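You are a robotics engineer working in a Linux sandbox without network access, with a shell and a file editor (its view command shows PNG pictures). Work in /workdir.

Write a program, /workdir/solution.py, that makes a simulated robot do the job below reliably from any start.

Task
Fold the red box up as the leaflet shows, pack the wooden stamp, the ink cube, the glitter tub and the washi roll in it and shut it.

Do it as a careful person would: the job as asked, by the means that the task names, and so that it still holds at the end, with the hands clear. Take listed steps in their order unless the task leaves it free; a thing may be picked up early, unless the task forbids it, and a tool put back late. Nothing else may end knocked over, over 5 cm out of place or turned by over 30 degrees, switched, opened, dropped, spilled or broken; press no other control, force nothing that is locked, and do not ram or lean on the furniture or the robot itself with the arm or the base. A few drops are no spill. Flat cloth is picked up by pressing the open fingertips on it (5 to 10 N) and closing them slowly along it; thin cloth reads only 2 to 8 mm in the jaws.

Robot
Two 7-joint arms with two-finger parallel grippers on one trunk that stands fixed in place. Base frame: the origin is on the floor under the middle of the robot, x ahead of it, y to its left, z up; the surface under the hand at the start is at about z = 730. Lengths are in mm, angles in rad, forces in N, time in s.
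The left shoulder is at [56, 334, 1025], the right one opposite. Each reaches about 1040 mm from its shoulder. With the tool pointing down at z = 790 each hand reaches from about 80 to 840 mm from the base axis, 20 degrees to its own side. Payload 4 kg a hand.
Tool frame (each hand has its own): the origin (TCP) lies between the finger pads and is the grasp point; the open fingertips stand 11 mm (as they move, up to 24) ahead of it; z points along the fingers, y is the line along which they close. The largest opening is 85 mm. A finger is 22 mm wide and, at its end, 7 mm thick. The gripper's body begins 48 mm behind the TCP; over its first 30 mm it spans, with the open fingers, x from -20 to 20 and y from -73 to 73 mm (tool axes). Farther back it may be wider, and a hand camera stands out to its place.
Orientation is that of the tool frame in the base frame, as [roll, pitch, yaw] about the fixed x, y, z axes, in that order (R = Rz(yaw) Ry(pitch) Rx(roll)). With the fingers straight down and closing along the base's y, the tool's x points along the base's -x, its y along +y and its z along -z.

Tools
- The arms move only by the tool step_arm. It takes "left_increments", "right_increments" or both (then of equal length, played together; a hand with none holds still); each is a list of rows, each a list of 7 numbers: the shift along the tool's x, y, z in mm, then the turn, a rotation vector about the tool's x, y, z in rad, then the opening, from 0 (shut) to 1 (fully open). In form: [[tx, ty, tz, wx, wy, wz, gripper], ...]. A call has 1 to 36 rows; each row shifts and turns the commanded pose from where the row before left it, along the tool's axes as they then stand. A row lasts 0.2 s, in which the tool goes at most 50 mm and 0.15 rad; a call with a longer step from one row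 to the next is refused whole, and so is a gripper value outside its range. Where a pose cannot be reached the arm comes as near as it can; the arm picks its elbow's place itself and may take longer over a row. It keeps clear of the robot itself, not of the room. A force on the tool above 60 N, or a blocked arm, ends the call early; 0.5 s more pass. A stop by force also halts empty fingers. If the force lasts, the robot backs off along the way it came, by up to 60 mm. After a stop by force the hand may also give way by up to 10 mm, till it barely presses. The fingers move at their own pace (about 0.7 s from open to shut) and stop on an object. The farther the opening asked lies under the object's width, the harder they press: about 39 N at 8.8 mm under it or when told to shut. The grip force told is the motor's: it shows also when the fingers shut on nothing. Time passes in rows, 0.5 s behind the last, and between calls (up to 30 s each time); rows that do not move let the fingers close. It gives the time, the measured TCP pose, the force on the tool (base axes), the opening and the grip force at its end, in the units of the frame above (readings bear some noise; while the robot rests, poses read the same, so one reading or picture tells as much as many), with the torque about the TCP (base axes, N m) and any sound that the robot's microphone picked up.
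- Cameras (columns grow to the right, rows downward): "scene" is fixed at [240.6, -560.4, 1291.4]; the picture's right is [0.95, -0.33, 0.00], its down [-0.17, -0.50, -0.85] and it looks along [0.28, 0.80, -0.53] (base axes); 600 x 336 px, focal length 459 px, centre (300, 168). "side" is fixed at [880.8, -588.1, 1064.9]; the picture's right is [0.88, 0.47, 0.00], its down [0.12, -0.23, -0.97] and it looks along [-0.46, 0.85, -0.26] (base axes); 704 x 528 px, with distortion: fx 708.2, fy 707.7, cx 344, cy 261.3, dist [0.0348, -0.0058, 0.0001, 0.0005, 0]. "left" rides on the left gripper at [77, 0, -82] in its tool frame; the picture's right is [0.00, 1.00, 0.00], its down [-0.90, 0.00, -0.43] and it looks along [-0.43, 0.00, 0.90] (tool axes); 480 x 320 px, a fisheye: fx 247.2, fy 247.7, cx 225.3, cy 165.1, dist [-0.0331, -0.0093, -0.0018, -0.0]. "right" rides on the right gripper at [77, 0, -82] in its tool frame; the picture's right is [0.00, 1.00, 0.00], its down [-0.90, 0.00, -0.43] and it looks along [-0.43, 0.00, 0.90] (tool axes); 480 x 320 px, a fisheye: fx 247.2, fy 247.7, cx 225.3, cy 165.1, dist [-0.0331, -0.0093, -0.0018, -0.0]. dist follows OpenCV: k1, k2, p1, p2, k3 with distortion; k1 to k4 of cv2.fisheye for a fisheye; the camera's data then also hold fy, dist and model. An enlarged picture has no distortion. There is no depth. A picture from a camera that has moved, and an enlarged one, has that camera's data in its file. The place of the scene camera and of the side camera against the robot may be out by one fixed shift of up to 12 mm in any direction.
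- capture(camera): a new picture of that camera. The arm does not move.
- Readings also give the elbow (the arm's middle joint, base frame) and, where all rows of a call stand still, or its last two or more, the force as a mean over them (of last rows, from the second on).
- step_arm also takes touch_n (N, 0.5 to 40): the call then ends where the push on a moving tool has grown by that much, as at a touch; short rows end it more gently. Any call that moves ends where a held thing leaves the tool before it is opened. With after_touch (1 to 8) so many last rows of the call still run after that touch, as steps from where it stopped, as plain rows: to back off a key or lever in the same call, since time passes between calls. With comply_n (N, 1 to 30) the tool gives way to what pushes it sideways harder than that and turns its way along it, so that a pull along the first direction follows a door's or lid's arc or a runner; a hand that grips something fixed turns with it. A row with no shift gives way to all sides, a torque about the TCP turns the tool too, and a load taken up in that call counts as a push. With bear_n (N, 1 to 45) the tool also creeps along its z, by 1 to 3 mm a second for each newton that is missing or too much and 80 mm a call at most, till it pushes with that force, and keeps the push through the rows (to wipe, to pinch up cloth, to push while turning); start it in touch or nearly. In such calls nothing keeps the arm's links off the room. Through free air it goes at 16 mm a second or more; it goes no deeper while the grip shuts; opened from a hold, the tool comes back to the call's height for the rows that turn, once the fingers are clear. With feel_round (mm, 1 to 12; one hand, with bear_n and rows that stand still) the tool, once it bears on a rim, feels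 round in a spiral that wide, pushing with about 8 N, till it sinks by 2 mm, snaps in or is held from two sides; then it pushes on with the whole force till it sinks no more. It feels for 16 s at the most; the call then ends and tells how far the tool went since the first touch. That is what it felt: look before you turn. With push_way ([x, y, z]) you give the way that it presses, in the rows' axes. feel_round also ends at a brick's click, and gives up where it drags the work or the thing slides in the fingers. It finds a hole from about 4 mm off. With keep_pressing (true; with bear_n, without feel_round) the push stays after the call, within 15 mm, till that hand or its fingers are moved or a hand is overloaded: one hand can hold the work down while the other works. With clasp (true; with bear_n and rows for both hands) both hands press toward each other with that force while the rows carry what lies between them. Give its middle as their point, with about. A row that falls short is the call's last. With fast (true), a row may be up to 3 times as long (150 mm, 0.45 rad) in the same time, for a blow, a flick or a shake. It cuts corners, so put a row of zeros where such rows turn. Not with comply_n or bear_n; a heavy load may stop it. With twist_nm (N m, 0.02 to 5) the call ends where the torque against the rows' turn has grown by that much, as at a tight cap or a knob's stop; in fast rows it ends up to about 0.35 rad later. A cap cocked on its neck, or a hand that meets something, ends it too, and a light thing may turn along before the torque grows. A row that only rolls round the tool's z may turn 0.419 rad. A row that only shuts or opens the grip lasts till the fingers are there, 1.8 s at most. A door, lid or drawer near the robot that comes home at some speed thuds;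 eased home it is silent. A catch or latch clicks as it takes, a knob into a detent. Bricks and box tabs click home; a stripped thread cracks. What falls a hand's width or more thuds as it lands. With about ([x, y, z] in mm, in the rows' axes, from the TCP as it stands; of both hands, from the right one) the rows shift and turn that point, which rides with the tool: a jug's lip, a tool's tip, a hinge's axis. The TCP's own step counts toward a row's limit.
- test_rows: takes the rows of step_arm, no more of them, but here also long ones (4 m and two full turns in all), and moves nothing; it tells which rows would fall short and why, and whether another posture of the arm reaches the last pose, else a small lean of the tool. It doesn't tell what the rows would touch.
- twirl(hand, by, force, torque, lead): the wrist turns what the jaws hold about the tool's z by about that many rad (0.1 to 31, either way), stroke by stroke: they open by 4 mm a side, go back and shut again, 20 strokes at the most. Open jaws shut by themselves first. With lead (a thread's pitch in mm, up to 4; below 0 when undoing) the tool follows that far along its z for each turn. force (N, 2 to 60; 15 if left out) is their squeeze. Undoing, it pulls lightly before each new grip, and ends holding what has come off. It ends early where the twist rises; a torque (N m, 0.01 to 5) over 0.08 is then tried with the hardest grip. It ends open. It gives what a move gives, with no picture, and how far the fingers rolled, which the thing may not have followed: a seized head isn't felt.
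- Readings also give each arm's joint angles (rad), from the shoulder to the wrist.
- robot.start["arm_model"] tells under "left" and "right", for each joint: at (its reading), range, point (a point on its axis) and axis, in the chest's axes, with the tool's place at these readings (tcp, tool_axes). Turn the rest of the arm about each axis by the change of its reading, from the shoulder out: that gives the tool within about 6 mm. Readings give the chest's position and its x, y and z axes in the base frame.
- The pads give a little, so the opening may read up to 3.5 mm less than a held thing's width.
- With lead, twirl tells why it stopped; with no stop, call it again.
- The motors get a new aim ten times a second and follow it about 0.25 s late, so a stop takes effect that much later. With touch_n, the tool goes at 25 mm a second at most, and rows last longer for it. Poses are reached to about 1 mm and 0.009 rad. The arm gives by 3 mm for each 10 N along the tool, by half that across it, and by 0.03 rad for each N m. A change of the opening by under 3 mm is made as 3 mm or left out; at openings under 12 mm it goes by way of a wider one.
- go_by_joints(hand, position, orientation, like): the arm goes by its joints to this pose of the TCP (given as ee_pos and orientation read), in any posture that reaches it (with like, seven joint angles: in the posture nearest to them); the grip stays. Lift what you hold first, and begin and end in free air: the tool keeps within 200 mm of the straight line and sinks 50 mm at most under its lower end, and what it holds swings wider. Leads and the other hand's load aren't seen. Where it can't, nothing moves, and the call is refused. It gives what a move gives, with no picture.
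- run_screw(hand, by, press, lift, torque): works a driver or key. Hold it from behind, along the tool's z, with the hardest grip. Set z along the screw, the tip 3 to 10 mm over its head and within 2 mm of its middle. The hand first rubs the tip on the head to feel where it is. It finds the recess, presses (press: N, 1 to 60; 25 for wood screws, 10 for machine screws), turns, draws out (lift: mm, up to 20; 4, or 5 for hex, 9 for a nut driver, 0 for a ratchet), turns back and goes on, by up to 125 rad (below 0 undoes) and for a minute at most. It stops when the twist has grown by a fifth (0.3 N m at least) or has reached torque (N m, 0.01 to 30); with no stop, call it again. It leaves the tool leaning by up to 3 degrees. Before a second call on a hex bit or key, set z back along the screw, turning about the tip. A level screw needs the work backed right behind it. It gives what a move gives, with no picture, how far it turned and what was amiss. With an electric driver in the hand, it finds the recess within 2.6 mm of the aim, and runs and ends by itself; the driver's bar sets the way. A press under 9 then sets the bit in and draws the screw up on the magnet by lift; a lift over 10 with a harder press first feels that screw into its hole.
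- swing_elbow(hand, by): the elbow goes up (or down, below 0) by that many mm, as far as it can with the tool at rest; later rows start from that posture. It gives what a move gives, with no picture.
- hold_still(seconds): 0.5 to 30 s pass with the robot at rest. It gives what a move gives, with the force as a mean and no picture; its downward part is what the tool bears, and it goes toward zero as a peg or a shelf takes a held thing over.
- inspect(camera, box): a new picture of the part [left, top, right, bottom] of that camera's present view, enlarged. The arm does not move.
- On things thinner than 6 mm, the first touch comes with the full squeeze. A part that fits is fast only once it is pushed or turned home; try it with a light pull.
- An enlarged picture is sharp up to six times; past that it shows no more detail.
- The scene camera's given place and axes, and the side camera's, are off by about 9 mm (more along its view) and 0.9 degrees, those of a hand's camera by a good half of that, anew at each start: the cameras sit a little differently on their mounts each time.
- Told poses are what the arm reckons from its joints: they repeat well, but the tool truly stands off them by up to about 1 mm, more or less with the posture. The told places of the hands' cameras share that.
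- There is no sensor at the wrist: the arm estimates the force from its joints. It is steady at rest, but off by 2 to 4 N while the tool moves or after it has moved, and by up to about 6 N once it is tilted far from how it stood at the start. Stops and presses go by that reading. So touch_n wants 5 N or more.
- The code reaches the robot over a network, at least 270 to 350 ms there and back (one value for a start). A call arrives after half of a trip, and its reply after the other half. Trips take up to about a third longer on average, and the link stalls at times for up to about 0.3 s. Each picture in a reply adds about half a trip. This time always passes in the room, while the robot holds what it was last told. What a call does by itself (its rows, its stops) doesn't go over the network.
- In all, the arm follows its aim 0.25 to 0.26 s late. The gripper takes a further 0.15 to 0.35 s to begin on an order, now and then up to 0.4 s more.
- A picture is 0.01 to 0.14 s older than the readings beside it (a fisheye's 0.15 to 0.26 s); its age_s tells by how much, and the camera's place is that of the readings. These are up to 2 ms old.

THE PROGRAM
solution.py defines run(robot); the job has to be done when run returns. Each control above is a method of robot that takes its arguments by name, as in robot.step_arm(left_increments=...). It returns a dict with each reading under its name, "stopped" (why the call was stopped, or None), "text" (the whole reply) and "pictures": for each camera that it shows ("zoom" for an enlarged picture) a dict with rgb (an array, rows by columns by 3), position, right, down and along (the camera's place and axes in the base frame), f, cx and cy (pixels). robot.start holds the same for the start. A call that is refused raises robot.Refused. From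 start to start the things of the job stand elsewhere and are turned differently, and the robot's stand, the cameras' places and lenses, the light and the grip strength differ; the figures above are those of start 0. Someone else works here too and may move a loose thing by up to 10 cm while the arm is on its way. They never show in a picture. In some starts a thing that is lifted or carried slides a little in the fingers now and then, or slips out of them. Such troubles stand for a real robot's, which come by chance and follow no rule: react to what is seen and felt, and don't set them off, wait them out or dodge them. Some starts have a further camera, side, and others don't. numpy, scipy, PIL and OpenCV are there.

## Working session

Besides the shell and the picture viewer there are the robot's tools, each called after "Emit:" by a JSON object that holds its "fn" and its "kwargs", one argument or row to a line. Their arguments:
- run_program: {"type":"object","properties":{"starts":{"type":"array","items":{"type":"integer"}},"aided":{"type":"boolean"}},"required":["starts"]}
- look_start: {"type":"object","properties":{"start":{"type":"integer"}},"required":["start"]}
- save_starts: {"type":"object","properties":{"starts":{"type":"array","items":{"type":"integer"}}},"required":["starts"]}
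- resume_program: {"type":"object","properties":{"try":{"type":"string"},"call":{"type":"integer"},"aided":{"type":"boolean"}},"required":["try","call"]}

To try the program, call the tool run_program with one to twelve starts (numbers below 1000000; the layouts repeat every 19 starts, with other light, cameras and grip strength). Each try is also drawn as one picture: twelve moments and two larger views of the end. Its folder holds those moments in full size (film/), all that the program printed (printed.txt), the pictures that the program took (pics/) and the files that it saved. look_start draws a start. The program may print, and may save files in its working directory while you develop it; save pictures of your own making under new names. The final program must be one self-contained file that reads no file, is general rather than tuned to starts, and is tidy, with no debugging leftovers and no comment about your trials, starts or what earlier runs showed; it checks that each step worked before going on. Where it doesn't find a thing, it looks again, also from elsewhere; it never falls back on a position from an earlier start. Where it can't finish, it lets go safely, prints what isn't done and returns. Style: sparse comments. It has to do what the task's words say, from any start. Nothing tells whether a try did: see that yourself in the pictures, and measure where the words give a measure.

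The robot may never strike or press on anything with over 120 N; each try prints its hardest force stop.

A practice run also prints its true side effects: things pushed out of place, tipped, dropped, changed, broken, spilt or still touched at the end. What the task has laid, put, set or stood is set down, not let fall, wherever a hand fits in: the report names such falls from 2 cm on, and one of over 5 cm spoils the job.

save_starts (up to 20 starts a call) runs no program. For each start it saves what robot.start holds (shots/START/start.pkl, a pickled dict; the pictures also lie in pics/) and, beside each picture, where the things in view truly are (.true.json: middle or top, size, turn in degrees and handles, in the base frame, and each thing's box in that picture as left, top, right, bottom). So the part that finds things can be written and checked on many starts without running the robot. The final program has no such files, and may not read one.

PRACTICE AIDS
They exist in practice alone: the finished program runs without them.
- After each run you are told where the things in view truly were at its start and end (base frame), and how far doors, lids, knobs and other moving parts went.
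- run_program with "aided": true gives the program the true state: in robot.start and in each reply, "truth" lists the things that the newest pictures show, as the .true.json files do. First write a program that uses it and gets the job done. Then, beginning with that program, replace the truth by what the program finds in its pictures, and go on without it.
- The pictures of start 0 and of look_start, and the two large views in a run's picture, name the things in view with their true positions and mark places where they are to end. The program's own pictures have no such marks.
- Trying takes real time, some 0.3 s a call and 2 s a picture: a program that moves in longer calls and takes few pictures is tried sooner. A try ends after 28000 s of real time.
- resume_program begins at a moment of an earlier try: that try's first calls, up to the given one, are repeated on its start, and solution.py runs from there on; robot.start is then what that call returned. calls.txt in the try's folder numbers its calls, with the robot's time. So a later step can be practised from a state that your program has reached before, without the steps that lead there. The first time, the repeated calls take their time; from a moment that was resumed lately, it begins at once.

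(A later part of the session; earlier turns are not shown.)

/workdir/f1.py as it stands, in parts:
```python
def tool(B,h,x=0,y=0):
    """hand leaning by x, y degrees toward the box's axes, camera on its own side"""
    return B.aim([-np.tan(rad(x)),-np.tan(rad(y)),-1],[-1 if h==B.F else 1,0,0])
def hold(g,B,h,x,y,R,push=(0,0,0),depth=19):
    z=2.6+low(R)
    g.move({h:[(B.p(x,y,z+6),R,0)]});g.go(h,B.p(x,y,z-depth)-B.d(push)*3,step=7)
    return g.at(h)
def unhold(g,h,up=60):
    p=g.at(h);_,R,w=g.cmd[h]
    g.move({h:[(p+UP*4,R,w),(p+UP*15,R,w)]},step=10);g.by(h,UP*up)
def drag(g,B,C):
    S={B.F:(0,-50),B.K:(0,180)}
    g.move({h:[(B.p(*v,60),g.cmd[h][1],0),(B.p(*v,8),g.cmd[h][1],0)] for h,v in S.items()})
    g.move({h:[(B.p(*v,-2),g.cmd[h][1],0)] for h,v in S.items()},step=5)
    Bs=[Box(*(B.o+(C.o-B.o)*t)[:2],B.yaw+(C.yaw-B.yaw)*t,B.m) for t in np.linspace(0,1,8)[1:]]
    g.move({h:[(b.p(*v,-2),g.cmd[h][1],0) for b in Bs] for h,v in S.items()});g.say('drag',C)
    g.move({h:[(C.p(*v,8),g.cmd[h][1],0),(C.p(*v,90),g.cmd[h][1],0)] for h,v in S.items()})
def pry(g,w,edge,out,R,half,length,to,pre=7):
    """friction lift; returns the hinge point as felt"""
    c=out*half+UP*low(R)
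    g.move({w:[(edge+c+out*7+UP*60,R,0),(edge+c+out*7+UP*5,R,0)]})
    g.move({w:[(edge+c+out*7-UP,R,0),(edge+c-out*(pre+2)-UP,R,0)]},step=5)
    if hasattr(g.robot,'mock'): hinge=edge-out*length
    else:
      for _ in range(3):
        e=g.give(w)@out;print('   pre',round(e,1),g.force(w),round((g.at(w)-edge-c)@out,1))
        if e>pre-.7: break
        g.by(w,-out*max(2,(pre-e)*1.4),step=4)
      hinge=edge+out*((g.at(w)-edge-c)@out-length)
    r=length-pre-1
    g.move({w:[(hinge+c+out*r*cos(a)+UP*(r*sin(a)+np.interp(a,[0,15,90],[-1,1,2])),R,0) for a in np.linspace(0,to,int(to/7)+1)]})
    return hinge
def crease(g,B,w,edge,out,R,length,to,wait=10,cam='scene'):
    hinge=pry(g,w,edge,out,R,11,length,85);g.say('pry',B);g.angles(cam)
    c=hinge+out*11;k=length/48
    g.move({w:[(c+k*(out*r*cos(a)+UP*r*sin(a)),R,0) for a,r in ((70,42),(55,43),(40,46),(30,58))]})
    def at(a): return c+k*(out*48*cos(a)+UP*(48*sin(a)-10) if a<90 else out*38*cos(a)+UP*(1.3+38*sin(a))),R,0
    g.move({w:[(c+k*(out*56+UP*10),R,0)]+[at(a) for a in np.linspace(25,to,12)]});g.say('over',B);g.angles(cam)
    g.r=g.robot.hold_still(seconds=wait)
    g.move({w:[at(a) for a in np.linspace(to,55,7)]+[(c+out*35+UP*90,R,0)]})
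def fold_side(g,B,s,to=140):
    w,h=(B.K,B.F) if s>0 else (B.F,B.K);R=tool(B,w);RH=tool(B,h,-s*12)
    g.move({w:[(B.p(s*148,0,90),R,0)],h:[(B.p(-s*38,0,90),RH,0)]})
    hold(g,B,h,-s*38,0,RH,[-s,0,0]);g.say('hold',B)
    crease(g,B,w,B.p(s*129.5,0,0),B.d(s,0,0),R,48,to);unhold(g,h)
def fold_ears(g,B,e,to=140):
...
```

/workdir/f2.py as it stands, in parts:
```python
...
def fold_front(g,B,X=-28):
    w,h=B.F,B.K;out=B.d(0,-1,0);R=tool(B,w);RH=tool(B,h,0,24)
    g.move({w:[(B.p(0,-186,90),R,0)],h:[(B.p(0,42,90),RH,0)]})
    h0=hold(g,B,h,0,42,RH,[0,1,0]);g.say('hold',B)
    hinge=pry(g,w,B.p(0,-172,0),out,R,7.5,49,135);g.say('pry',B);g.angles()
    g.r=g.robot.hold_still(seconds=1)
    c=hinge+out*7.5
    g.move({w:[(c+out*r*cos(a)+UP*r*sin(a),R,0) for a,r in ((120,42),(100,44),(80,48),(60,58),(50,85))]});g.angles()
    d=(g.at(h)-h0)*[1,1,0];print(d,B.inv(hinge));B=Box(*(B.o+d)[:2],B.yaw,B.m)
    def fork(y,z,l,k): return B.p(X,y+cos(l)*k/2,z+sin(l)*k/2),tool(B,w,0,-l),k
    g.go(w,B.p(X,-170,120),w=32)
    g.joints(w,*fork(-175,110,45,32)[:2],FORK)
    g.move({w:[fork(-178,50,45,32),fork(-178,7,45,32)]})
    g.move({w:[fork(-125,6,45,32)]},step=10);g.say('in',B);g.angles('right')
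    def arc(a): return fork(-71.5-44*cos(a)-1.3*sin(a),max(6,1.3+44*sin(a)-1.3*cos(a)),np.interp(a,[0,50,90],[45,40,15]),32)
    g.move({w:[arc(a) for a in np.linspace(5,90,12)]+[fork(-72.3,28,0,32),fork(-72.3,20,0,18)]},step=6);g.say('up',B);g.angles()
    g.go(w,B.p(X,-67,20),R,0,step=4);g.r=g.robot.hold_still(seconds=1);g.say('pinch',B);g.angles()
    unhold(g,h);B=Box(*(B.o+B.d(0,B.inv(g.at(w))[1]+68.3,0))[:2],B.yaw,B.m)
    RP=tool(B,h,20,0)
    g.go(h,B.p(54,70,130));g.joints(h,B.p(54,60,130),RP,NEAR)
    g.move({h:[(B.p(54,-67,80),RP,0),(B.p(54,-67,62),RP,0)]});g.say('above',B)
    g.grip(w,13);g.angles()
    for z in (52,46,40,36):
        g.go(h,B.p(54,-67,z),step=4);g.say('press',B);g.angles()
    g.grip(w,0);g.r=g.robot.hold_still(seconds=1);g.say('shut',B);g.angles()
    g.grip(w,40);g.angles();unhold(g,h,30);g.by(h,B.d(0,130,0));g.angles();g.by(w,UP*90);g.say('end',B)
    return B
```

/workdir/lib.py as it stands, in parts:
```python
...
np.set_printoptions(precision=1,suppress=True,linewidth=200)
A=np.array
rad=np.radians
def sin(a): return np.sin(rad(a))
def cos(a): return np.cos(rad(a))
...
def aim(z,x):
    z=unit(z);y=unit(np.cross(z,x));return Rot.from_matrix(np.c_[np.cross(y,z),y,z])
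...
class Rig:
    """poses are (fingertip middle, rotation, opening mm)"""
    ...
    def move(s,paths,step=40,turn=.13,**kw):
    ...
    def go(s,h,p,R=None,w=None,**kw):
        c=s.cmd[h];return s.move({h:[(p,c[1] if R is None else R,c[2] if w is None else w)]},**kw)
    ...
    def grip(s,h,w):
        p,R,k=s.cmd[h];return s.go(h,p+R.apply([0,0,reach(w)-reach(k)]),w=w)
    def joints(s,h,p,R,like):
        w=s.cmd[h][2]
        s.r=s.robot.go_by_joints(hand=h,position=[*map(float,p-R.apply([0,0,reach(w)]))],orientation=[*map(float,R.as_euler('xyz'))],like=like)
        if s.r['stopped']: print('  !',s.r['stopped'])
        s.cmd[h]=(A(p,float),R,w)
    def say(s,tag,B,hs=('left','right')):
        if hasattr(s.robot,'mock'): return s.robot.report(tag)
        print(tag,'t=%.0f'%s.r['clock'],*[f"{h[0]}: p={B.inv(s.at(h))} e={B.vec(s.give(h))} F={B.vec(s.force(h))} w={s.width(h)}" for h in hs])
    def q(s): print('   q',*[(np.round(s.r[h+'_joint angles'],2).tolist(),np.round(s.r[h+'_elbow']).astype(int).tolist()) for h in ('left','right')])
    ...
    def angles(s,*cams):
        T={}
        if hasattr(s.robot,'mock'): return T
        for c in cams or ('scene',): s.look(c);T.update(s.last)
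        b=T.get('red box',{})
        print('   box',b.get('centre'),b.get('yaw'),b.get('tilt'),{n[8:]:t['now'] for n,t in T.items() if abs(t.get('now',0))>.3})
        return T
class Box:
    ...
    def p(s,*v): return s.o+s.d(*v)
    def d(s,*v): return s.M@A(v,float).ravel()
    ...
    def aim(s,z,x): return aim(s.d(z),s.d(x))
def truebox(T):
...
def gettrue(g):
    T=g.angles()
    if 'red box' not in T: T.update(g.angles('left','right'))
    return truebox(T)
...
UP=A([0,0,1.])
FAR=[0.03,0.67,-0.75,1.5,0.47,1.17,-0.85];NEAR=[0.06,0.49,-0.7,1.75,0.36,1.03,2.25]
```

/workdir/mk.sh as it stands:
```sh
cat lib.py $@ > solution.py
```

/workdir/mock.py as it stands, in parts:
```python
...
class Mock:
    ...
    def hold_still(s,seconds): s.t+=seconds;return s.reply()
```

```bash
cd /workdir; sed -i 's/RP=tool(B,h,20,0)/RP=tool(B,h,18,12)/; s/    unhold(g,h);B=Box(\*(B.o+B.d(0,B.inv/    unhold(g,h);B=Box(*(B.o+B.d(0,B.inv/' f2.py
cat > f3.py <<'E'
def fold_wing(g,B,s,to=160):
    w,h=B.K,B.F;R=tool(B,w)
    x,y,RH=(-45,175,tool(B,h,-8,-15)) if s>0 else (25,142,tool(B,h,0,-18))
    Y=200 if s>0 else 218
    g.move({w:[(B.p(s*133,Y+30,100),R,0)],h:[(B.p(x,y-30,100),RH,0)]})
    hold(g,B,h,x,y,RH,[-s,0,0]);g.say('hold',B)
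    crease(g,B,w,B.p(s*114.5,Y,0),B.d(s,0,0),R,38,to,cam=h);unhold(g,h,80);g.angles(h)
def fold_flap(g,B,to=170):
    w,h=B.K,B.F;R=B.aim(-UP,[0,1,0]);RH=tool(B,h,0,-15)
    g.go(w,B.p(0,310,100));g.move({w:[(B.p(0,310,100),R,0)],h:[(B.p(0,150,100),RH,0)]})
    hold(g,B,h,0,150,RH,[0,-1,0]);g.say('hold',B)
    crease(g,B,w,B.p(0,291,0),B.d(0,1,0),R,38,to,cam=h);unhold(g,h,80);g.angles(h)
E
cat > t.py <<'E'
from mock import *
for f in ('lib','f1','f2','f3'): exec(open(f+'.py').read())
r=Mock();g=Rig(r);B=Box(455,-40,180)
g.grip('left',0);g.grip('right',0)
g.joints('right',B.p(148,0,200),B.aim(-UP,[1,0,0]),NEAR);g.joints('left',B.p(-38,0,200),B.aim(-UP,[-1,0,0]),FAR);g.say('j',B)
fold_side(g,B,1);fold_side(g,B,-1);g.say('e',B)
fold_ears(g,B,1);fold_ears(g,B,-1);fold_front(g,B)
print()
g.go(B.K,B.p(0,200,150));g.joints(B.K,B.p(0,250,150),tool(B,B.K),NEAR);g.joints(B.F,B.p(0,0,150),tool(B,B.F),FAR);g.say('j',B)
fold_wing(g,B,1);fold_wing(g,B,-1);fold_flap(g,B)
E
python3 t.py | tail -n 21 | cut -c1-230
```

```text
  [in] hand (67, 'llink3', 'rlink3') arms 203 y -453..412 xmax 585 zlow 14 lim 0.56 |q6| 0.28 q4 1.67 err 0.0 ([0.17, 0.91, 0.17, 1.94, -1.4, 0.94, 1.19], [390, 279, 1281]) ([-0.18, 0.96, -0.7, 1.97, 0.56, 0.28, 2.37], [396, -398,
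  [up] hand (11, 'llink3', 'rlink3') arms 151 y -453..353 xmax 585 zlow 14 lim 0.56 |q6| 0.28 q4 1.57 err 0.0 ([1.01, 0.9, 0.66, 1.59, -0.67, 0.89, -0.1], [242, 53, 1283]) ([-0.18, 0.96, -0.7, 1.97, 0.56, 0.28, 2.37], [396, -398, 
  [pinch] hand (22, 'llink3', 'rlink3') arms 159 y -453..109 xmax 585 zlow 14 lim 0.56 |q6| 0.28 q4 1.60 err 0.0 ([1.01, 0.9, 0.66, 1.6, -0.67, 0.89, -0.09], [243, 54, 1284]) ([-0.18, 0.96, -0.7, 1.97, 0.56, 0.28, 2.37], [396, -39
  [above] hand (5, 'rblock', 'lblock') arms 28 y -515..109 xmax 585 zlow 18 lim 0.27 |q6| 0.19 q4 1.60 err 0.0 ([1.01, 0.9, 0.66, 1.6, -0.67, 0.89, -0.09], [243, 54, 1284]) ([0.84, 0.57, -0.05, 2.07, 0.76, 0.19, 1.5], [216, -165, 
  [press] hand (5, 'rblock', 'lblock') arms 37 y -220..109 xmax 585 zlow 65 lim 0.45 |q6| 0.15 q4 1.60 err 0.0 ([1.01, 0.9, 0.66, 1.6, -0.67, 0.89, -0.09], [243, 54, 1284]) ([0.87, 0.59, -0.0, 2.08, 0.78, 0.15, 1.48], [215, -153, 
  [press] hand (5, 'rblock', 'lblock') arms 41 y -205..109 xmax 585 zlow 65 lim 0.44 |q6| 0.13 q4 1.60 err 0.0 ([1.01, 0.9, 0.66, 1.6, -0.67, 0.89, -0.09], [243, 54, 1284]) ([0.89, 0.61, 0.02, 2.09, 0.79, 0.13, 1.47], [215, -146, 
  [press] hand (5, 'rblock', 'lblock') arms 42 y -198..109 xmax 585 zlow 65 lim 0.44 |q6| 0.11 q4 1.60 err 0.0 ([1.01, 0.9, 0.66, 1.6, -0.67, 0.89, -0.09], [243, 54, 1284]) ([0.91, 0.62, 0.05, 2.09, 0.79, 0.11, 1.46], [214, -139, 
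  [press] hand (5, 'rblock', 'lblock') arms 43 y -192..109 xmax 585 zlow 65 lim 0.44 |q6| 0.09 q4 1.60 err 0.0 ([1.01, 0.9, 0.66, 1.6, -0.67, 0.89, -0.09], [243, 54, 1284]) ([0.93, 0.63, 0.07, 2.09, 0.79, 0.09, 1.45], [214, -134, 
  [shut] hand (5, 'rblock', 'lblock') arms 43 y -189..109 xmax 585 zlow 65 lim 0.44 |q6| 0.09 q4 1.60 err 0.0 ([1.01, 0.9, 0.66, 1.6, -0.67, 0.89, -0.09], [243, 54, 1284]) ([0.93, 0.63, 0.07, 2.09, 0.79, 0.09, 1.45], [214, -134, 1
  [end] hand (5, 'rblock', 'lblock') arms 28 y -306..134 xmax 585 zlow 65 lim 0.20 |q6| 0.04 q4 1.53 err 0.0 ([1.05, 0.76, 0.75, 1.53, -0.56, 1.07, -0.17], [213, 79, 1326]) ([0.52, 0.41, -0.08, 2.33, 0.85, 0.04, 1.68], [208, -251,

  [j] hand (72, 'llink3', 'rlink3') arms 158 y -499..281 xmax 585 zlow 117 lim 0.21 |q6| 0.12 q4 1.36 err 0.0 ([0.38, 0.78, -0.69, 1.36, 0.51, 1.19, -1.12], [334, 226, 1327]) ([-0.39, 0.48, -0.69, 1.87, 0.37, 0.93, 2.67], [232, -4
  [hold] hand (74, 'llink3', 'rlink3') arms 145 y -459..269 xmax 621 zlow 19 lim 0.21 |q6| 0.59 q4 0.85 err 0.0 ([0.52, 1.29, -0.72, 0.87, 0.47, 1.04, -0.96], [412, 134, 1147]) ([-0.34, 0.34, -0.69, 2.32, 0.39, 0.59, 2.49], [185, 
  [pry] hand (52, 'lblock', 'rblock') arms 125 y -426..189 xmax 618 zlow 19 lim 0.12 |q6| 0.19 q4 0.87 err 0.0 ([0.52, 1.29, -0.72, 0.87, 0.47, 1.04, -0.96], [412, 134, 1147]) ([-0.07, 0.58, -0.47, 2.25, 0.63, 0.43, 2.22], [287, -
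  [over] hand (29, 'rblock', 'lblock') arms 95 y -410..189 xmax 618 zlow 19 lim 0.13 |q6| 0.23 q4 0.87 err 0.0 ([0.52, 1.29, -0.72, 0.87, 0.47, 1.04, -0.96], [412, 134, 1147]) ([-0.06, 0.66, -0.44, 2.17, 0.66, 0.44, 2.23], [316, -
  [hold] hand (9, 'llink2', 'rlink3') arms 95 y -468..269 xmax 644 zlow 19 lim 0.21 |q6| 0.36 q4 0.81 err 0.0 ([0.51, 1.06, -0.61, 1.44, 0.58, 0.56, -1.24], [383, 158, 1233]) ([-0.26, 0.8, -0.6, 1.46, 0.49, 1.03, 2.68], [347, -413
  [pry] hand (31, 'lmodule', 'rlink3') arms 128 y -460..213 xmax 644 zlow 19 lim 0.41 |q6| 0.56 q4 1.44 err 0.0 ([0.51, 1.06, -0.61, 1.44, 0.58, 0.56, -1.24], [383, 158, 1233]) ([-0.19, 0.83, -0.54, 1.67, 0.56, 0.8, 2.53], [362, -
  [over] hand (30, 'lmodule', 'rlink3') arms 109 y -449..213 xmax 643 zlow 19 lim 0.48 |q6| 0.56 q4 1.44 err 0.0 ([0.51, 1.06, -0.61, 1.44, 0.58, 0.56, -1.24], [383, 158, 1233]) ([-0.17, 0.82, -0.51, 1.79, 0.6, 0.69, 2.47], [359, 
  [hold] hand (30, 'lcam', 'rlink3') arms 109 y -581..241 xmax 633 zlow 19 lim -0.94 |q6| 0.56 q4 1.23 err 0.0 ([0.54, 1.11, -0.62, 1.28, 0.57, 0.71, -1.2], [386, 143, 1215]) ([-0.74, 0.74, -1.07, 1.94, 0.8, 0.97, 3.99], [262, -52
  [pry] hand (43, 'llink3', 'rbody') arms 116 y -581..198 xmax 557 zlow 20 lim -0.90 |q6| 0.71 q4 1.28 err 0.0 ([0.54, 1.11, -0.62, 1.28, 0.57, 0.71, -1.2], [386, 143, 1215]) ([-0.54, 0.85, -0.92, 2.0, 0.96, 0.81, 3.76], [323, -49
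  [over] hand (5, 'rbody', 'llink3') arms 79 y -579..198 xmax 557 zlow 20 lim -0.78 |q6| 0.71 q4 1.28 err 0.0 ([0.54, 1.11, -0.62, 1.28, 0.57, 0.71, -1.2], [386, 143, 1215]) ([-0.42, 0.89, -0.86, 2.0, 1.02, 0.76, 3.64], [352, -470
```

```bash
cd /workdir; python3 - <<'E'
s=open('f2.py').read()
s=s.replace('X=-28','X=-45').replace('tool(B,h,18,12)','tool(B,h,11,0)').replace('B.p(54,','B.p(60,')
s=s.replace("    g.go(h,B.p(60,70,130));g.joints(h,B.p(60,60,130),RP,NEAR)\n","    g.go(h,B.p(60,50,90))\n")
s=s.replace("g.move({h:[(B.p(60,-67,80),RP,0),","g.move({h:[(B.p(60,0,85),RP,0),(B.p(60,-67,80),RP,0),")
open('f2.py','w').write(s)
s=open('f1.py').read()
a=s.index('def crease');b=s.index('def fold_side')
s=s[:a]+'''def crease(g,B,w,edge,out,R,length,to,wait=10,cam='scene'):
    half,wide=(11,11) if abs(R.apply([1,0,0])@out)>.7 else (7.5,13)
    hinge=pry(g,w,edge,out,R,half,length,85);g.say('pry',B);g.angles(cam)
    c=hinge+out*half;k=length/48
    g.move({w:[(c+k*(out*r*cos(a)+UP*r*sin(a)),R,0) for a,r in ((70,42),(55,43),(40,46),(30,58))]})
    def at(a): return c+(out*(wide-half+length*cos(a))+UP*max(3,length*sin(a)-10) if a<90 else out*(length-10)*cos(a)+UP*(1.3+(length-10)*sin(a))),R,0
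    g.move({w:[(c+out*(length+12)+UP*8*k,R,0)]+[at(a) for a in np.linspace(25,to,14)]});g.say('over',B);g.angles(cam)
    g.r=g.robot.hold_still(seconds=wait)
    g.move({w:[at(a) for a in np.linspace(to,55,9)]+[(c+out*35+UP*90,R,0)]})
'''+s[b:]
open('f1.py','w').write(s)
s=open('f3.py').read()
s=s.replace("R=B.aim(-UP,[0,1,0]);RH=tool(B,h,0,-15)","R=tool(B,w);RH=tool(B,h,0,-25)").replace("B.p(0,150,100)","B.p(0,135,100)").replace("hold(g,B,h,0,150","hold(g,B,h,0,137")
s=s.replace("g.move({w:[(B.p(s*133,Y+30,100),R,0)],h:[(B.p(x,y-30,100),RH,0)]})","g.go(h,B.p(x,y-40,100),RH);g.go(w,B.p(s*133,Y+30,100),R)")
s+='''def raise_back(g,B):
    w,h=B.K,B.F;R=tool(B,w);RH=tool(B,h,0,-25);out=B.d(0,1,0)
    g.go(h,B.p(0,-15,100),RH);g.go(w,B.p(0,275,100),R)
    hold(g,B,h,0,-15,RH,[0,-1,0]);g.say('hold',B)
    hinge=pry(g,w,B.p(0,254.6,0),out,R,7.5,135,35,pre=5);g.say('pry',B);g.angles()
    RL=tool(B,w,0,30)
    g.move({w:[(hinge+out*(7.5+r*cos(a))+UP*r*sin(a),R,0) for a,r in ((25,132),(15,138),(10,155))]});g.angles()
    g.go(w,B.p(0,275,10),RL)
    g.move({w:[(B.p(0,100+135*cos(a),max(6,135*sin(a))),RL,0) for a in np.linspace(0,75,12)]});g.say('up',B);g.angles()
    for t in (.5,1):
        g.go(w,B.p(0,135+(78-135)*t,130-95*t),step=15);g.say('slide',B);g.angles()
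    g.r=g.robot.hold_still(seconds=10)
    g.go(w,B.p(0,200,35),step=15);g.go(w,B.p(0,280,35));g.angles();unhold(g,h,80)
'''
open('f3.py','w').write(s)
E
echo 'raise_back(g,B)' >> t.py
python3 t.py | tail -n 26 | cut -c1-230 | grep -v press
```

```text
  [in] hand (67, 'llink3', 'rlink3') arms 203 y -453..412 xmax 602 zlow 14 lim 0.56 |q6| 0.28 q4 1.62 err 0.0 ([0.17, 0.93, 0.18, 1.88, -1.37, 0.96, 1.14], [393, 279, 1277]) ([-0.18, 0.96, -0.7, 1.97, 0.56, 0.28, 2.37], [396, -398
  [up] hand (12, 'llink3', 'rlink3') arms 153 y -453..353 xmax 602 zlow 14 lim 0.56 |q6| 0.28 q4 1.51 err 0.0 ([0.98, 0.92, 0.67, 1.53, -0.67, 0.92, -0.1], [253, 53, 1276]) ([-0.18, 0.96, -0.7, 1.97, 0.56, 0.28, 2.37], [396, -398,
  [pinch] hand (22, 'llink3', 'rlink3') arms 162 y -453..109 xmax 602 zlow 14 lim 0.56 |q6| 0.28 q4 1.54 err 0.0 ([0.98, 0.92, 0.67, 1.54, -0.67, 0.92, -0.09], [254, 54, 1277]) ([-0.18, 0.96, -0.7, 1.97, 0.56, 0.28, 2.37], [396, -
  [above] hand (-13, 'rwrist', 'lforearm') arms -31 y -485..109 xmax 602 zlow 18 lim 0.41 |q6| 0.29 q4 1.54 err 0.0 ([0.98, 0.92, 0.67, 1.54, -0.67, 0.92, -0.09], [254, 54, 1277]) ([0.65, 0.68, -0.39, 1.81, 0.67, 0.68, 1.66], [272
  [shut] hand (14, 'rblock', 'lblock') arms -9 y -215..109 xmax 602 zlow 65 lim 0.70 |q6| 0.62 q4 1.54 err 0.0 ([0.98, 0.92, 0.67, 1.54, -0.67, 0.92, -0.09], [254, 54, 1277]) ([0.68, 0.72, -0.35, 1.83, 0.71, 0.62, 1.62], [279, -16
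  [end] hand (-14, 'rwrist', 'lforearm') arms -31 y -317..132 xmax 602 zlow 66 lim 0.42 |q6| 0.53 q4 1.47 err 0.0 ([1.02, 0.79, 0.74, 1.47, -0.57, 1.1, -0.16], [225, 77, 1318]) ([0.38, 0.5, -0.41, 2.11, 0.68, 0.53, 1.82], [246, -2

  [j] hand (74, 'llink3', 'rlink3') arms 107 y -464..281 xmax 602 zlow 116 lim 0.38 |q6| 0.54 q4 1.36 err 0.0 ([0.38, 0.78, -0.69, 1.36, 0.51, 1.19, -1.12], [334, 226, 1327]) ([-0.39, 0.48, -0.69, 1.87, 0.37, 0.93, 2.67], [232, -4
  [hold] hand (25, 'llink3', 'rlink3') arms 136 y -464..271 xmax 621 zlow 19 lim 0.21 |q6| 0.59 q4 0.85 err 0.0 ([0.52, 1.29, -0.72, 0.87, 0.47, 1.04, -0.96], [412, 134, 1147]) ([-0.34, 0.34, -0.69, 2.32, 0.39, 0.59, 2.49], [185, 
  [pry] hand (52, 'lblock', 'rblock') arms 125 y -426..189 xmax 618 zlow 19 lim 0.12 |q6| 0.19 q4 0.87 err 0.0 ([0.52, 1.29, -0.72, 0.87, 0.47, 1.04, -0.96], [412, 134, 1147]) ([-0.07, 0.58, -0.47, 2.25, 0.63, 0.43, 2.22], [287, -
  [over] hand (30, 'rblock', 'lblock') arms 97 y -409..189 xmax 618 zlow 19 lim 0.11 |q6| 0.21 q4 0.87 err 0.0 ([0.52, 1.29, -0.72, 0.87, 0.47, 1.04, -0.96], [412, 134, 1147]) ([-0.05, 0.66, -0.43, 2.18, 0.67, 0.43, 2.22], [316, -
  [hold] hand (13, 'llink3', 'rlink3') arms 97 y -469..277 xmax 644 zlow 19 lim 0.21 |q6| 0.35 q4 0.81 err 0.0 ([0.51, 1.06, -0.61, 1.44, 0.58, 0.56, -1.24], [383, 158, 1233]) ([-0.26, 0.8, -0.61, 1.46, 0.49, 1.03, 2.68], [347, -4
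  [pry] hand (31, 'lmodule', 'rlink3') arms 128 y -460..213 xmax 644 zlow 19 lim 0.41 |q6| 0.56 q4 1.44 err 0.0 ([0.51, 1.06, -0.61, 1.44, 0.58, 0.56, -1.24], [383, 158, 1233]) ([-0.19, 0.83, -0.55, 1.67, 0.56, 0.8, 2.53], [362, -
  [over] hand (30, 'lcam', 'rlink3') arms 110 y -449..213 xmax 648 zlow 19 lim 0.48 |q6| 0.56 q4 1.44 err 0.0 ([0.51, 1.06, -0.61, 1.44, 0.58, 0.56, -1.24], [383, 158, 1233]) ([-0.17, 0.82, -0.51, 1.79, 0.6, 0.69, 2.47], [360, -38
  [hold] hand (30, 'lcam', 'rlink3') arms 110 y -501..285 xmax 633 zlow 14 lim 0.32 |q6| 0.43 q4 1.40 err 0.0 ([0.39, 1.09, -0.65, 1.49, 0.57, 0.43, -1.15], [405, 194, 1223]) ([-0.52, 0.57, -0.66, 1.94, 0.48, 0.79, 2.73], [250, -4
  [pry] hand (44, 'llink3', 'rlink3') arms 183 y -501..249 xmax 557 zlow 14 lim 0.36 |q6| 0.43 q4 1.49 err 0.0 ([0.39, 1.09, -0.65, 1.49, 0.57, 0.43, -1.15], [405, 194, 1223]) ([-0.3, 0.69, -0.52, 2.0, 0.59, 0.6, 2.51], [311, -414
  [over] hand (6, 'llink3', 'rlink3') arms 147 y -498..249 xmax 557 zlow 14 lim 0.47 |q6| 0.43 q4 1.49 err 0.0 ([0.39, 1.09, -0.65, 1.49, 0.57, 0.43, -1.15], [405, 194, 1223]) ([-0.18, 0.74, -0.47, 2.01, 0.63, 0.54, 2.41], [336, -
  [hold] hand (6, 'llink3', 'rlink3') arms 147 y -494..410 xmax 557 zlow 14 lim 0.37 |q6| 0.28 q4 1.46 err 0.0 ([0.07, 0.99, -0.68, 1.83, 0.6, 0.28, -1.0], [410, 312, 1257]) ([-0.42, 0.56, -0.65, 1.94, 0.47, 0.79, 2.65], [260, -42
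  [pry] hand (172, 'llink3', 'rlink3') arms 312 y -481..367 xmax 557 zlow 14 lim 0.45 |q6| 0.28 q4 1.83 err 0.0 ([0.07, 0.99, -0.68, 1.83, 0.6, 0.28, -1.0], [410, 312, 1257]) ([-0.28, 0.61, -0.6, 1.96, 0.51, 0.73, 2.51], [288, -40
  [up] hand (124, 'llink3', 'rfinger') arms 320 y -681..367 xmax 557 zlow 14 lim -0.01 |q6| 0.28 q4 1.83 err 0.0 ([0.07, 0.99, -0.68, 1.83, 0.6, 0.28, -1.0], [410, 312, 1257]) ([-0.71, 0.78, -1.06, 1.95, 0.24, 0.66, 2.79], [275, -
  [slide] hand (83, 'llink3', 'rfinger') arms 342 y -578..367 xmax 557 zlow 14 lim 0.27 |q6| 0.28 q4 1.83 err 0.0 ([0.07, 0.99, -0.68, 1.83, 0.6, 0.28, -1.0], [410, 312, 1257]) ([-0.58, 0.85, -0.95, 1.99, 0.3, 0.5, 2.74], [317, -5
  [slide] hand (60, 'llink3', 'rlink1') arms 307 y -555..367 xmax 557 zlow 14 lim 0.32 |q6| 0.28 q4 1.83 err 0.0 ([0.07, 0.99, -0.68, 1.83, 0.6, 0.28, -1.0], [410, 312, 1257]) ([-0.44, 0.92, -0.84, 2.01, 0.34, 0.35, 2.7], [358, -4
```

```bash
cd /workdir; python3 - <<'E'
s=open('f2.py').read()
s=s.replace('RP=tool(B,h,11,0)','RP=RH').replace("    g.go(h,B.p(60,50,90))\n","").replace("B.p(60,-67,","B.p(60,-68,").replace("B.p(60,0,85)","B.p(40,20,80)")
open('f2.py','w').write(s)
s=open('f3.py').read()
s=s.replace("    g.go(w,B.p(0,275,10),RL)\n","    g.go(w,B.p(0,290,100));g.joints(w,B.p(0,290,100),RL,LID);g.go(w,B.p(0,275,8))\n")
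s="LID=[-0.1,0.7,0.3,1.95,-1.13,1.1,-2.1]\n"+s
open('f3.py','w').write(s)
E
python3 t.py | tail -n 23 | cut -c1-250 | grep -v press | sed -n '1,4p;15,30p'
```

```text
  [above] hand (14, 'rbody', 'lblock') arms 58 y -477..109 xmax 602 zlow 18 lim 0.49 |q6| 0.29 q4 1.54 err 0.0 ([0.98, 0.92, 0.67, 1.54, -0.67, 0.92, -0.09], [254, 54, 1277]) ([0.09, 0.76, -0.73, 1.98, 0.45, 0.32, 2.13], [347, -311, 1332])
  [shut] hand (16, 'lblock', 'rbody') arms 68 y -352..109 xmax 602 zlow 64 lim 0.54 |q6| 0.25 q4 1.54 err 0.0 ([0.98, 0.92, 0.67, 1.54, -0.67, 0.92, -0.09], [254, 54, 1277]) ([0.13, 0.8, -0.67, 1.99, 0.48, 0.25, 2.12], [359, -297, 1319])
  [end] hand (14, 'lblock', 'rbody') arms 58 y -493..132 xmax 602 zlow 64 lim 0.39 |q6| 0.25 q4 1.47 err 0.0 ([1.02, 0.79, 0.74, 1.47, -0.57, 1.1, -0.16], [225, 77, 1318]) ([-0.38, 0.72, -0.93, 2.14, 0.46, 0.39, 2.37], [312, -438, 1344])

  [hold] hand (6, 'llink3', 'rlink3') arms 147 y -494..410 xmax 557 zlow 14 lim 0.37 |q6| 0.28 q4 1.46 err 0.0 ([0.07, 0.99, -0.68, 1.83, 0.6, 0.28, -1.0], [410, 312, 1257]) ([-0.42, 0.56, -0.65, 1.94, 0.47, 0.79, 2.65], [260, -428, 1382])
  [pry] hand (172, 'llink3', 'rlink3') arms 312 y -481..367 xmax 557 zlow 14 lim 0.45 |q6| 0.28 q4 1.83 err 0.0 ([0.07, 0.99, -0.68, 1.83, 0.6, 0.28, -1.0], [410, 312, 1257]) ([-0.28, 0.61, -0.6, 1.96, 0.51, 0.73, 2.51], [288, -402, 1371])
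  [up] hand (124, 'llink3', 'rfinger') arms 320 y -547..367 xmax 557 zlow 14 lim 0.37 |q6| 0.28 q4 1.83 err 0.0 ([0.07, 0.99, -0.68, 1.83, 0.6, 0.28, -1.0], [410, 312, 1257]) ([0.24, 0.51, 0.37, 1.99, -0.9, 0.97, -2.41], [262, -287, 1391])
  [slide] hand (83, 'llink3', 'rfinger') arms 342 y -384..367 xmax 557 zlow 14 lim 0.51 |q6| 0.28 q4 1.83 err 0.0 ([0.07, 0.99, -0.68, 1.83, 0.6, 0.28, -1.0], [410, 312, 1257]) ([0.26, 0.61, 0.3, 2.02, -1.03, 0.85, -2.32], [295, -274, 1369])
  [slide] hand (60, 'llink3', 'rlink1') arms 307 y -356..367 xmax 557 zlow 14 lim 0.50 |q6| 0.28 q4 1.83 err 0.0 ([0.07, 0.99, -0.68, 1.83, 0.6, 0.28, -1.0], [410, 312, 1257]) ([0.27, 0.72, 0.23, 2.04, -1.18, 0.74, -2.21], [329, -260, 1340])
```

```bash
cd /workdir; cat > e.py <<'E'
def run(robot):
    g=Rig(robot)
    B=truebox({t['name']:t for t in robot.start['truth']})
    g.joints('left',A([500,110,920.]),aim([0,0,-1],[1,0,0]),FAR)
    g.joints('right',A([400,-110,920.]),aim([0,0,-1],[-1,0,0]),NEAR)
    drag(g,B,Box(455,-45,180));B=gettrue(g)
    g.move({'left':[(B.p(-60,-60,120),g.cmd['left'][1],0)],'right':[(B.p(148,100,120),g.cmd['right'][1],0)]})
    fold_side(g,B,1);B=gettrue(g)
    fold_side(g,B,-1);B=gettrue(g)
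    g.move({'left':[(B.p(-60,-100,120),g.cmd['left'][1],0)],'right':[(B.p(100,110,120),g.cmd['right'][1],0)]})
    fold_ears(g,B,1);B=gettrue(g)
    fold_ears(g,B,-1);B=gettrue(g)
    fold_front(g,B);g.q()
    g.go(B.K,B.p(0,200,150));g.joints(B.K,B.p(0,250,150),tool(B,B.K),NEAR);g.joints(B.F,B.p(0,0,150),tool(B,B.F),FAR);B=gettrue(g)
E
sh mk.sh f1.py f2.py f3.py e.py
```

```text
(no output)
```

Emit:
{"fn": "run_program", "kwargs": {
  "starts": [2],
  "aided": true
}}

```text
start 2: the program crashed; ended at 20 s after 5 calls; force stops 0; side effects: kitbox is still touched; kitbox lid is still touched; picture: runs/021_start2/film.png
truly, at the start (base frame, mm): red box middle [473.0, 32.0, 732.0], turned 177.0 degrees; wooden stamp middle [677.0, -115.0, 740.0], turned 57.0 degrees; red box inside top [473.0, 30.0, 733.0], turned 177.0 degrees; ink cube middle [658.0, 8.0, 739.0], turned -166.0 degrees; glitter tub middle [653.0, 254.0, 741.0], turned 74.0 degrees; washi roll middle [725.0, 47.0, 740.0], turned 58.0 degrees; red box left lid wing middle [558.0, -162.0, 731.0], turned to 0.0 degrees (shut 90.0, open 0.0); red box lid middle [463.0, -154.0, 731.0], turned to 0.1 degrees (shut 90.0, open 0.0); red box lid flap middle [459.0, -240.0, 731.0], turned to -0.0 degrees (shut 90.0, open 0.0); red box back wall middle [468.0, -64.0, 732.0], turned to -0.1 degrees (shut 90.0, open 0.0); red box left back ear middle [573.0, -69.0, 732.0], turned to -0.0 degrees (shut 90.0, open 0.0); red box right lid wing middle [368.0, -153.0, 731.0], turned to 0.0 degrees (shut 90.0, open 0.0); red box inner wall middle [480.0, 182.0, 732.0], turned to 0.0 degrees (shut 90.0, open 0.0); red box wall top middle [479.0, 155.0, 732.0], turned to 0.0 degrees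 (shut 90.0, open 0.0); red box front wall middle [477.0, 127.0, 732.0], turned to -0.0 degrees (shut 90.0, open 0.0); red box right back ear middle [363.0, -58.0, 732.0], turned to -0.0 degrees (shut 90.0, open 0.0)
truly, at the end (base frame, mm): red box middle [460.0, -33.0, 731.0], turned 179.0 degrees; wooden stamp middle [677.0, -115.0, 740.0], turned 57.0 degrees; red box inside top [460.0, -34.0, 733.0], turned 179.0 degrees; ink cube middle [658.0, 8.0, 739.0], turned -166.0 degrees; glitter tub middle [653.0, 254.0, 741.0], turned 74.0 degrees; washi roll middle [725.0, 47.0, 740.0], turned 58.0 degrees; red box lid middle [457.0, -219.0, 731.0], turned to 0.0 degrees (shut 90.0, open 0.0); red box front wall middle [462.0, 63.0, 732.0], turned to 0.0 degrees (shut 90.0, open 0.0); red box wall top middle [462.0, 90.0, 732.0], turned to 0.0 degrees (shut 90.0, open 0.0); red box lid flap middle [456.0, -305.0, 732.0], turned to 0.0 degrees (shut 90.0, open 0.0); red box back wall middle [459.0, -128.0, 731.0], turned to -0.0 degrees (shut 90.0, open 0.0); red box right lid wing middle [362.0, -220.0, 732.0], turned to 0.1 degrees (shut 90.0, open 0.0); red box left lid wing middle [552.0, -223.0, 732.0], turned to 0.1 degrees (shut 90.0, open 0.0); red box inner wall middle [463.0, 117.0, 732.0], turned to -0.0 degrees (shut 90.0, open 0.0); red box right side middle [355.0, -31.0, 732.0], turned to 0.0 degrees (shut 90.0, open 0.0); red box left side middle [566.0, -34.0, 732.0], turned to 0.2 degrees (shut 90.0, open 0.0)
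truly, parts that move: red box left lid wing turns from 90 (shut) to 0 (open) degrees: 0 at the start, 0 to 0.1 on the way, 0.1 at the end; red box lid turns from 90 (shut) to 0 (open) degrees: 0.1 at the start, 0 to 0.1 on the way, 0 at the end; red box lid flap turns from 90 (shut) to 0 (open) degrees: -0 at the start, -0 to -0 on the way, 0 at the end; red box back wall turns from 90 (shut) to 0 (open) degrees: -0.1 at the start, -0.1 to -0 on the way, -0 at the end; red box left back ear turns from 90 (shut) to 0 (open) degrees: -0 at the start, -0 to -0 on the way, -0 at the end; red box right lid wing turns from 90 (shut) to 0 (open) degrees: 0 at the start, 0 to 0.1 on the way, 0.1 at the end; red box inner wall turns from 90 (shut) to 0 (open) degrees: 0 at the start, 0 to 0 on the way, -0 at the end; red box wall top turns from 90 (shut) to 0 (open) degrees: 0 at the start, 0 to 0 on the way, 0 at the end
Traceback (most recent call last):
  File "solution.py", line 241, in run
    drag(g,B,Box(455,-45,180));B=gettrue(g)
    ~~~~^^^^^^^^^^^^^^^^^^^^^^
  File "solution.py", line 139, in drag
    g.move({h:[(b.p(*v,-2),g.cmd[h][1],0) for b in Bs] for h,v in S.items()});g.say('drag',C)
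                                                                              ~~~~~^^^^^^^^^^
  File "solution.py", line 59, in say
    if hasattr(s.robot,'mock'): return s.robot.report(tag)
                                       ~~~~~~~~~~~~~~^^^^^
TypeError: Robot.__getattr__.<locals>.call() takes 0 positional arguments but 1 was given
```

```bash
cd /workdir; cat > pp.sh <<'E'
cat $(ls -d runs/$1*)/printed.txt | sed "s/'//g; s/  */ /g; s/\[ /[/g; s/right /R/g; s/left /L/g; s/front ear/fe/g; s/back ear/be/g; s/front wall/FW/; s/inner wall/IW/; s/wall top/WT/; s/back wall/BW/; s/lid wing/wing/g; s/lid flap/flap/; s/\.0,/,/g" | cut -c1-${2:-220}
E
sh pp.sh 021
```

```text
Traceback (most recent call last):
 File "solution.py", line 241, in run
 drag(g,B,Box(455,-45,180));B=gettrue(g)
 ~~~~^^^^^^^^^^^^^^^^^^^^^^
 File "solution.py", line 139, in drag
 g.move({h:[(b.p(*v,-2),g.cmd[h][1],0) for b in Bs] for h,v in S.items()});g.say(drag,C)
 ~~~~~^^^^^^^^^^
 File "solution.py", line 59, in say
 if hasattr(s.robot,mock): return s.robot.report(tag)
 ~~~~~~~~~~~~~~^^^^^
TypeError: Robot.__getattr__.<locals>.call() takes 0 positional arguments but 1 was given
```

```bash
cd /workdir; sed -i "s/hasattr(s.robot,'mock')/MOCK/g; s/^A=np.array/A=np.array;MOCK='Mock' in globals()/" lib.py; sed -i "s/hasattr(g.robot,'mock')/MOCK/g" f1.py; python3 t.py | tail -1 | cut -c1-100; sh mk.sh f1.py f2.py f3.py e.py
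```

```text
  [slide] hand (60, 'llink3', 'rlink1') arms 307 y -356..367 xmax 557 zlow 14 lim 0.50 |q6| 0.28 q4 
```

Emit:
{"fn": "run_program", "kwargs": {
  "starts": [2],
  "aided": true
}}

```text
start 2: the program ran to its end; ended at 250 s after 118 calls; force stops 0; side effects: none; picture: runs/022_start2/film.png
truly, at the start (base frame, mm): red box middle [473.0, 32.0, 732.0], turned 177.0 degrees; wooden stamp middle [677.0, -115.0, 740.0], turned 57.0 degrees; red box inside top [473.0, 30.0, 733.0], turned 177.0 degrees; ink cube middle [658.0, 8.0, 739.0], turned -166.0 degrees; glitter tub middle [653.0, 254.0, 741.0], turned 74.0 degrees; washi roll middle [725.0, 47.0, 740.0], turned 58.0 degrees; red box left lid wing middle [558.0, -162.0, 731.0], turned to 0.0 degrees (shut 90.0, open 0.0); red box lid middle [463.0, -154.0, 731.0], turned to 0.1 degrees (shut 90.0, open 0.0); red box lid flap middle [459.0, -240.0, 731.0], turned to -0.0 degrees (shut 90.0, open 0.0); red box back wall middle [468.0, -64.0, 732.0], turned to -0.1 degrees (shut 90.0, open 0.0); red box left back ear middle [573.0, -69.0, 732.0], turned to -0.0 degrees (shut 90.0, open 0.0); red box right lid wing middle [368.0, -153.0, 731.0], turned to 0.0 degrees (shut 90.0, open 0.0); red box inner wall middle [480.0, 182.0, 732.0], turned to 0.0 degrees (shut 90.0, open 0.0); red box wall top middle [479.0, 155.0, 732.0], turned to 0.0 degrees (shut 90.0, open 0.0); red box front wall middle [477.0, 127.0, 732.0], turned to -0.0 degrees (shut 90.0, open 0.0); red box right back ear middle [363.0, -58.0, 732.0], turned to -0.0 degrees (shut 90.0, open 0.0)
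truly, at the end (base frame, mm): red box middle [472.0, -32.0, 732.0], turned -180.0 degrees; wooden stamp middle [677.0, -115.0, 740.0], turned 57.0 degrees; red box inside top [472.0, -34.0, 733.0], turned -180.0 degrees; ink cube middle [658.0, 8.0, 739.0], turned -166.0 degrees; glitter tub middle [653.0, 254.0, 741.0], turned 74.0 degrees; washi roll middle [725.0, 47.0, 740.0], turned 58.0 degrees; red box inner wall middle [472.0, 46.0, 783.0], turned to 73.8 degrees (shut 90.0, open 0.0); red box wall top middle [472.0, 69.0, 773.0], turned to 37.4 degrees (shut 90.0, open 0.0); red box right side middle [387.0, -33.0, 755.0], turned to 82.3 degrees (shut 90.0, open 0.0); red box right front ear middle [416.0, 40.0, 759.0], turned to 81.3 degrees (shut 90.0, open 0.0); red box right back ear middle [414.0, -106.0, 759.0], turned to 78.2 degrees (shut 90.0, open 0.0); red box left side middle [557.0, -32.0, 755.0], turned to 82.3 degrees (shut 90.0, open 0.0); red box left front ear middle [528.0, 40.0, 759.0], turned to 81.3 degrees (shut 90.0, open 0.0); red box left back ear middle [532.0, -108.0, 759.0], turned to 73.0 degrees (shut 90.0, open 0.0); red box lid flap middle [474.0, -305.0, 732.0], turned to 0.0 degrees (shut 90.0, open 0.0); red box front wall middle [472.0, 54.0, 750.0], turned to 51.7 degrees (shut 90.0, open 0.0)
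truly, parts that move: red box left lid wing turns from 90 (shut) to 0 (open) degrees: 0 at the start, 0 to 0.1 on the way, 0.1 at the end; red box lid turns from 90 (shut) to 0 (open) degrees: 0.1 at the start, 0 to 0.1 on the way, -0 at the end; red box lid flap turns from 90 (shut) to 0 (open) degrees: -0 at the start, -0 to -0 on the way, 0 at the end; red box back wall turns from 90 (shut) to 0 (open) degrees: -0.1 at the start, -0.8 to -0 on the way, 0 at the end; red box left back ear turns from 90 (shut) to 0 (open) degrees: -0 at the start, -6.7 to 128.4 on the way, 73 at the end; red box right lid wing turns from 90 (shut) to 0 (open) degrees: 0 at the start, 0 to 0.1 on the way, 0.1 at the end; red box inner wall turns from 90 (shut) to 0 (open) degrees: 0 at the start, 0 to 129.6 on the way, 73.8 at the end; red box wall top turns from 90 (shut) to 0 (open) degrees: 0 at the start, 0 to 72.5 on the way, 37.4 at the end
.8] w=0.0
   box [471.0, -32.0, 732.0] -179.0 0 {'left front ear': 89.6, 'wall top': 54.4, 'inner wall': 115.8, 'front wall': 89.8, 'right front ear': 89.6, 'right side': 87.7, 'left side': 87.7, 'right back ear': 78.4, 'left back ear': 73.1, 'back wall': -0.7}
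press t=226 l: p=[-45.2 -68.3  22.4] e=[-0.2 -0.3  2.7] F=[-2.  -2.1  0.1] w=13.6 r: p=[ 58.8 -67.8  52. ] e=[-1.2  0.2 12. ] F=[ 2.8  2.3 25.8] w=0.0
   box [471.0, -32.0, 732.0] -180.0 0 {'left front ear': 89.5, 'wall top': 72.5, 'right front ear': 89.5, 'inner wall': 99.6, 'front wall': 89.2, 'right side': 88.2, 'left side': 88.2, 'right back ear': 78.4, 'left back ear': 73.1, 'back wall': -0.8}
  ! stopped in row 1 (left hand): the held thing left the tool; the commanded pose is now the measured one
press t=228 l: p=[-45.2 -67.5  22.5] e=[0. 0. 0.] F=[-1.3 -0.1  1.3] w=13.2 r: p=[ 58.9 -67.5  52.6] e=[0. 0. 0.] F=[-0.6 -1.   4.1] w=0.0
   box [471.0, -33.0, 732.0] -180.0 0 {'left front ear': 89.6, 'wall top': 68.5, 'inner wall': 103.9, 'front wall': 89.3, 'right front ear': 89.6, 'right side': 88.1, 'left side': 88.1, 'right back ear': 78.4, 'left back ear': 73.1}
shut t=232 l: p=[-45.  -68.3  22.9] e=[ 0.2 -0.8  0.1] F=[-1.5 -1.2  0.3] w=9.7 r: p=[ 58.8 -68.   53. ] e=[-0.1 -0.5  0.4] F=[-0.7 -1.7  4.4] w=0.0
   box [470.0, -33.0, 732.0] -180.0 0 {'left front ear': 89.6, 'wall top': 68.9, 'inner wall': 111.1, 'front wall': 90.0, 'right front ear': 89.6, 'right side': 88.3, 'left side': 88.3, 'right back ear': 78.4, 'left back ear': 73.1}
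   box [470.0, -33.0, 732.0] -180.0 0 {'left front ear': 89.6, 'wall top': 60.8, 'inner wall': 88.5, 'front wall': 89.3, 'right front ear': 89.6, 'right side': 87.8, 'left side': 87.8, 'right back ear': 78.4, 'left back ear': 73.1}
   box [470.0, -32.0, 732.0] -180.0 0 {'left front ear': 89.3, 'wall top': 54.0, 'inner wall': 92.6, 'front wall': 87.2, 'left side': 87.5, 'right back ear': 78.3, 'right front ear': 89.3, 'right side': 87.5, 'left back ear': 73.1}
end t=240 l: p=[-45.6 -67.8 114.9] e=[-0.4 -0.3  0.7] F=[-0.9  0.7 -0.2] w=40.5 r: p=[59.3 60.1 97.7] e=[ 0.6 -0.6 -1.6] F=[-0.8 -2.6  0.3] w=0.0
   q ([0.96, 0.79, 0.7, 1.44, -0.53, 1.11, -0.18], [239, 88, 1319]) ([-0.39, 0.72, -0.97, 2.08, 0.42, 0.45, 2.4], [310, -443, 1344])
   box [472.0, -32.0, 732.0] -180.0 0 {'inner wall': 73.8, 'wall top': 37.4, 'right side': 82.3, 'right front ear': 81.3, 'right back ear': 78.2, 'left side': 82.3, 'left front ear': 81.3, 'left back ear': 73.0, 'front wall': 51.7}
```

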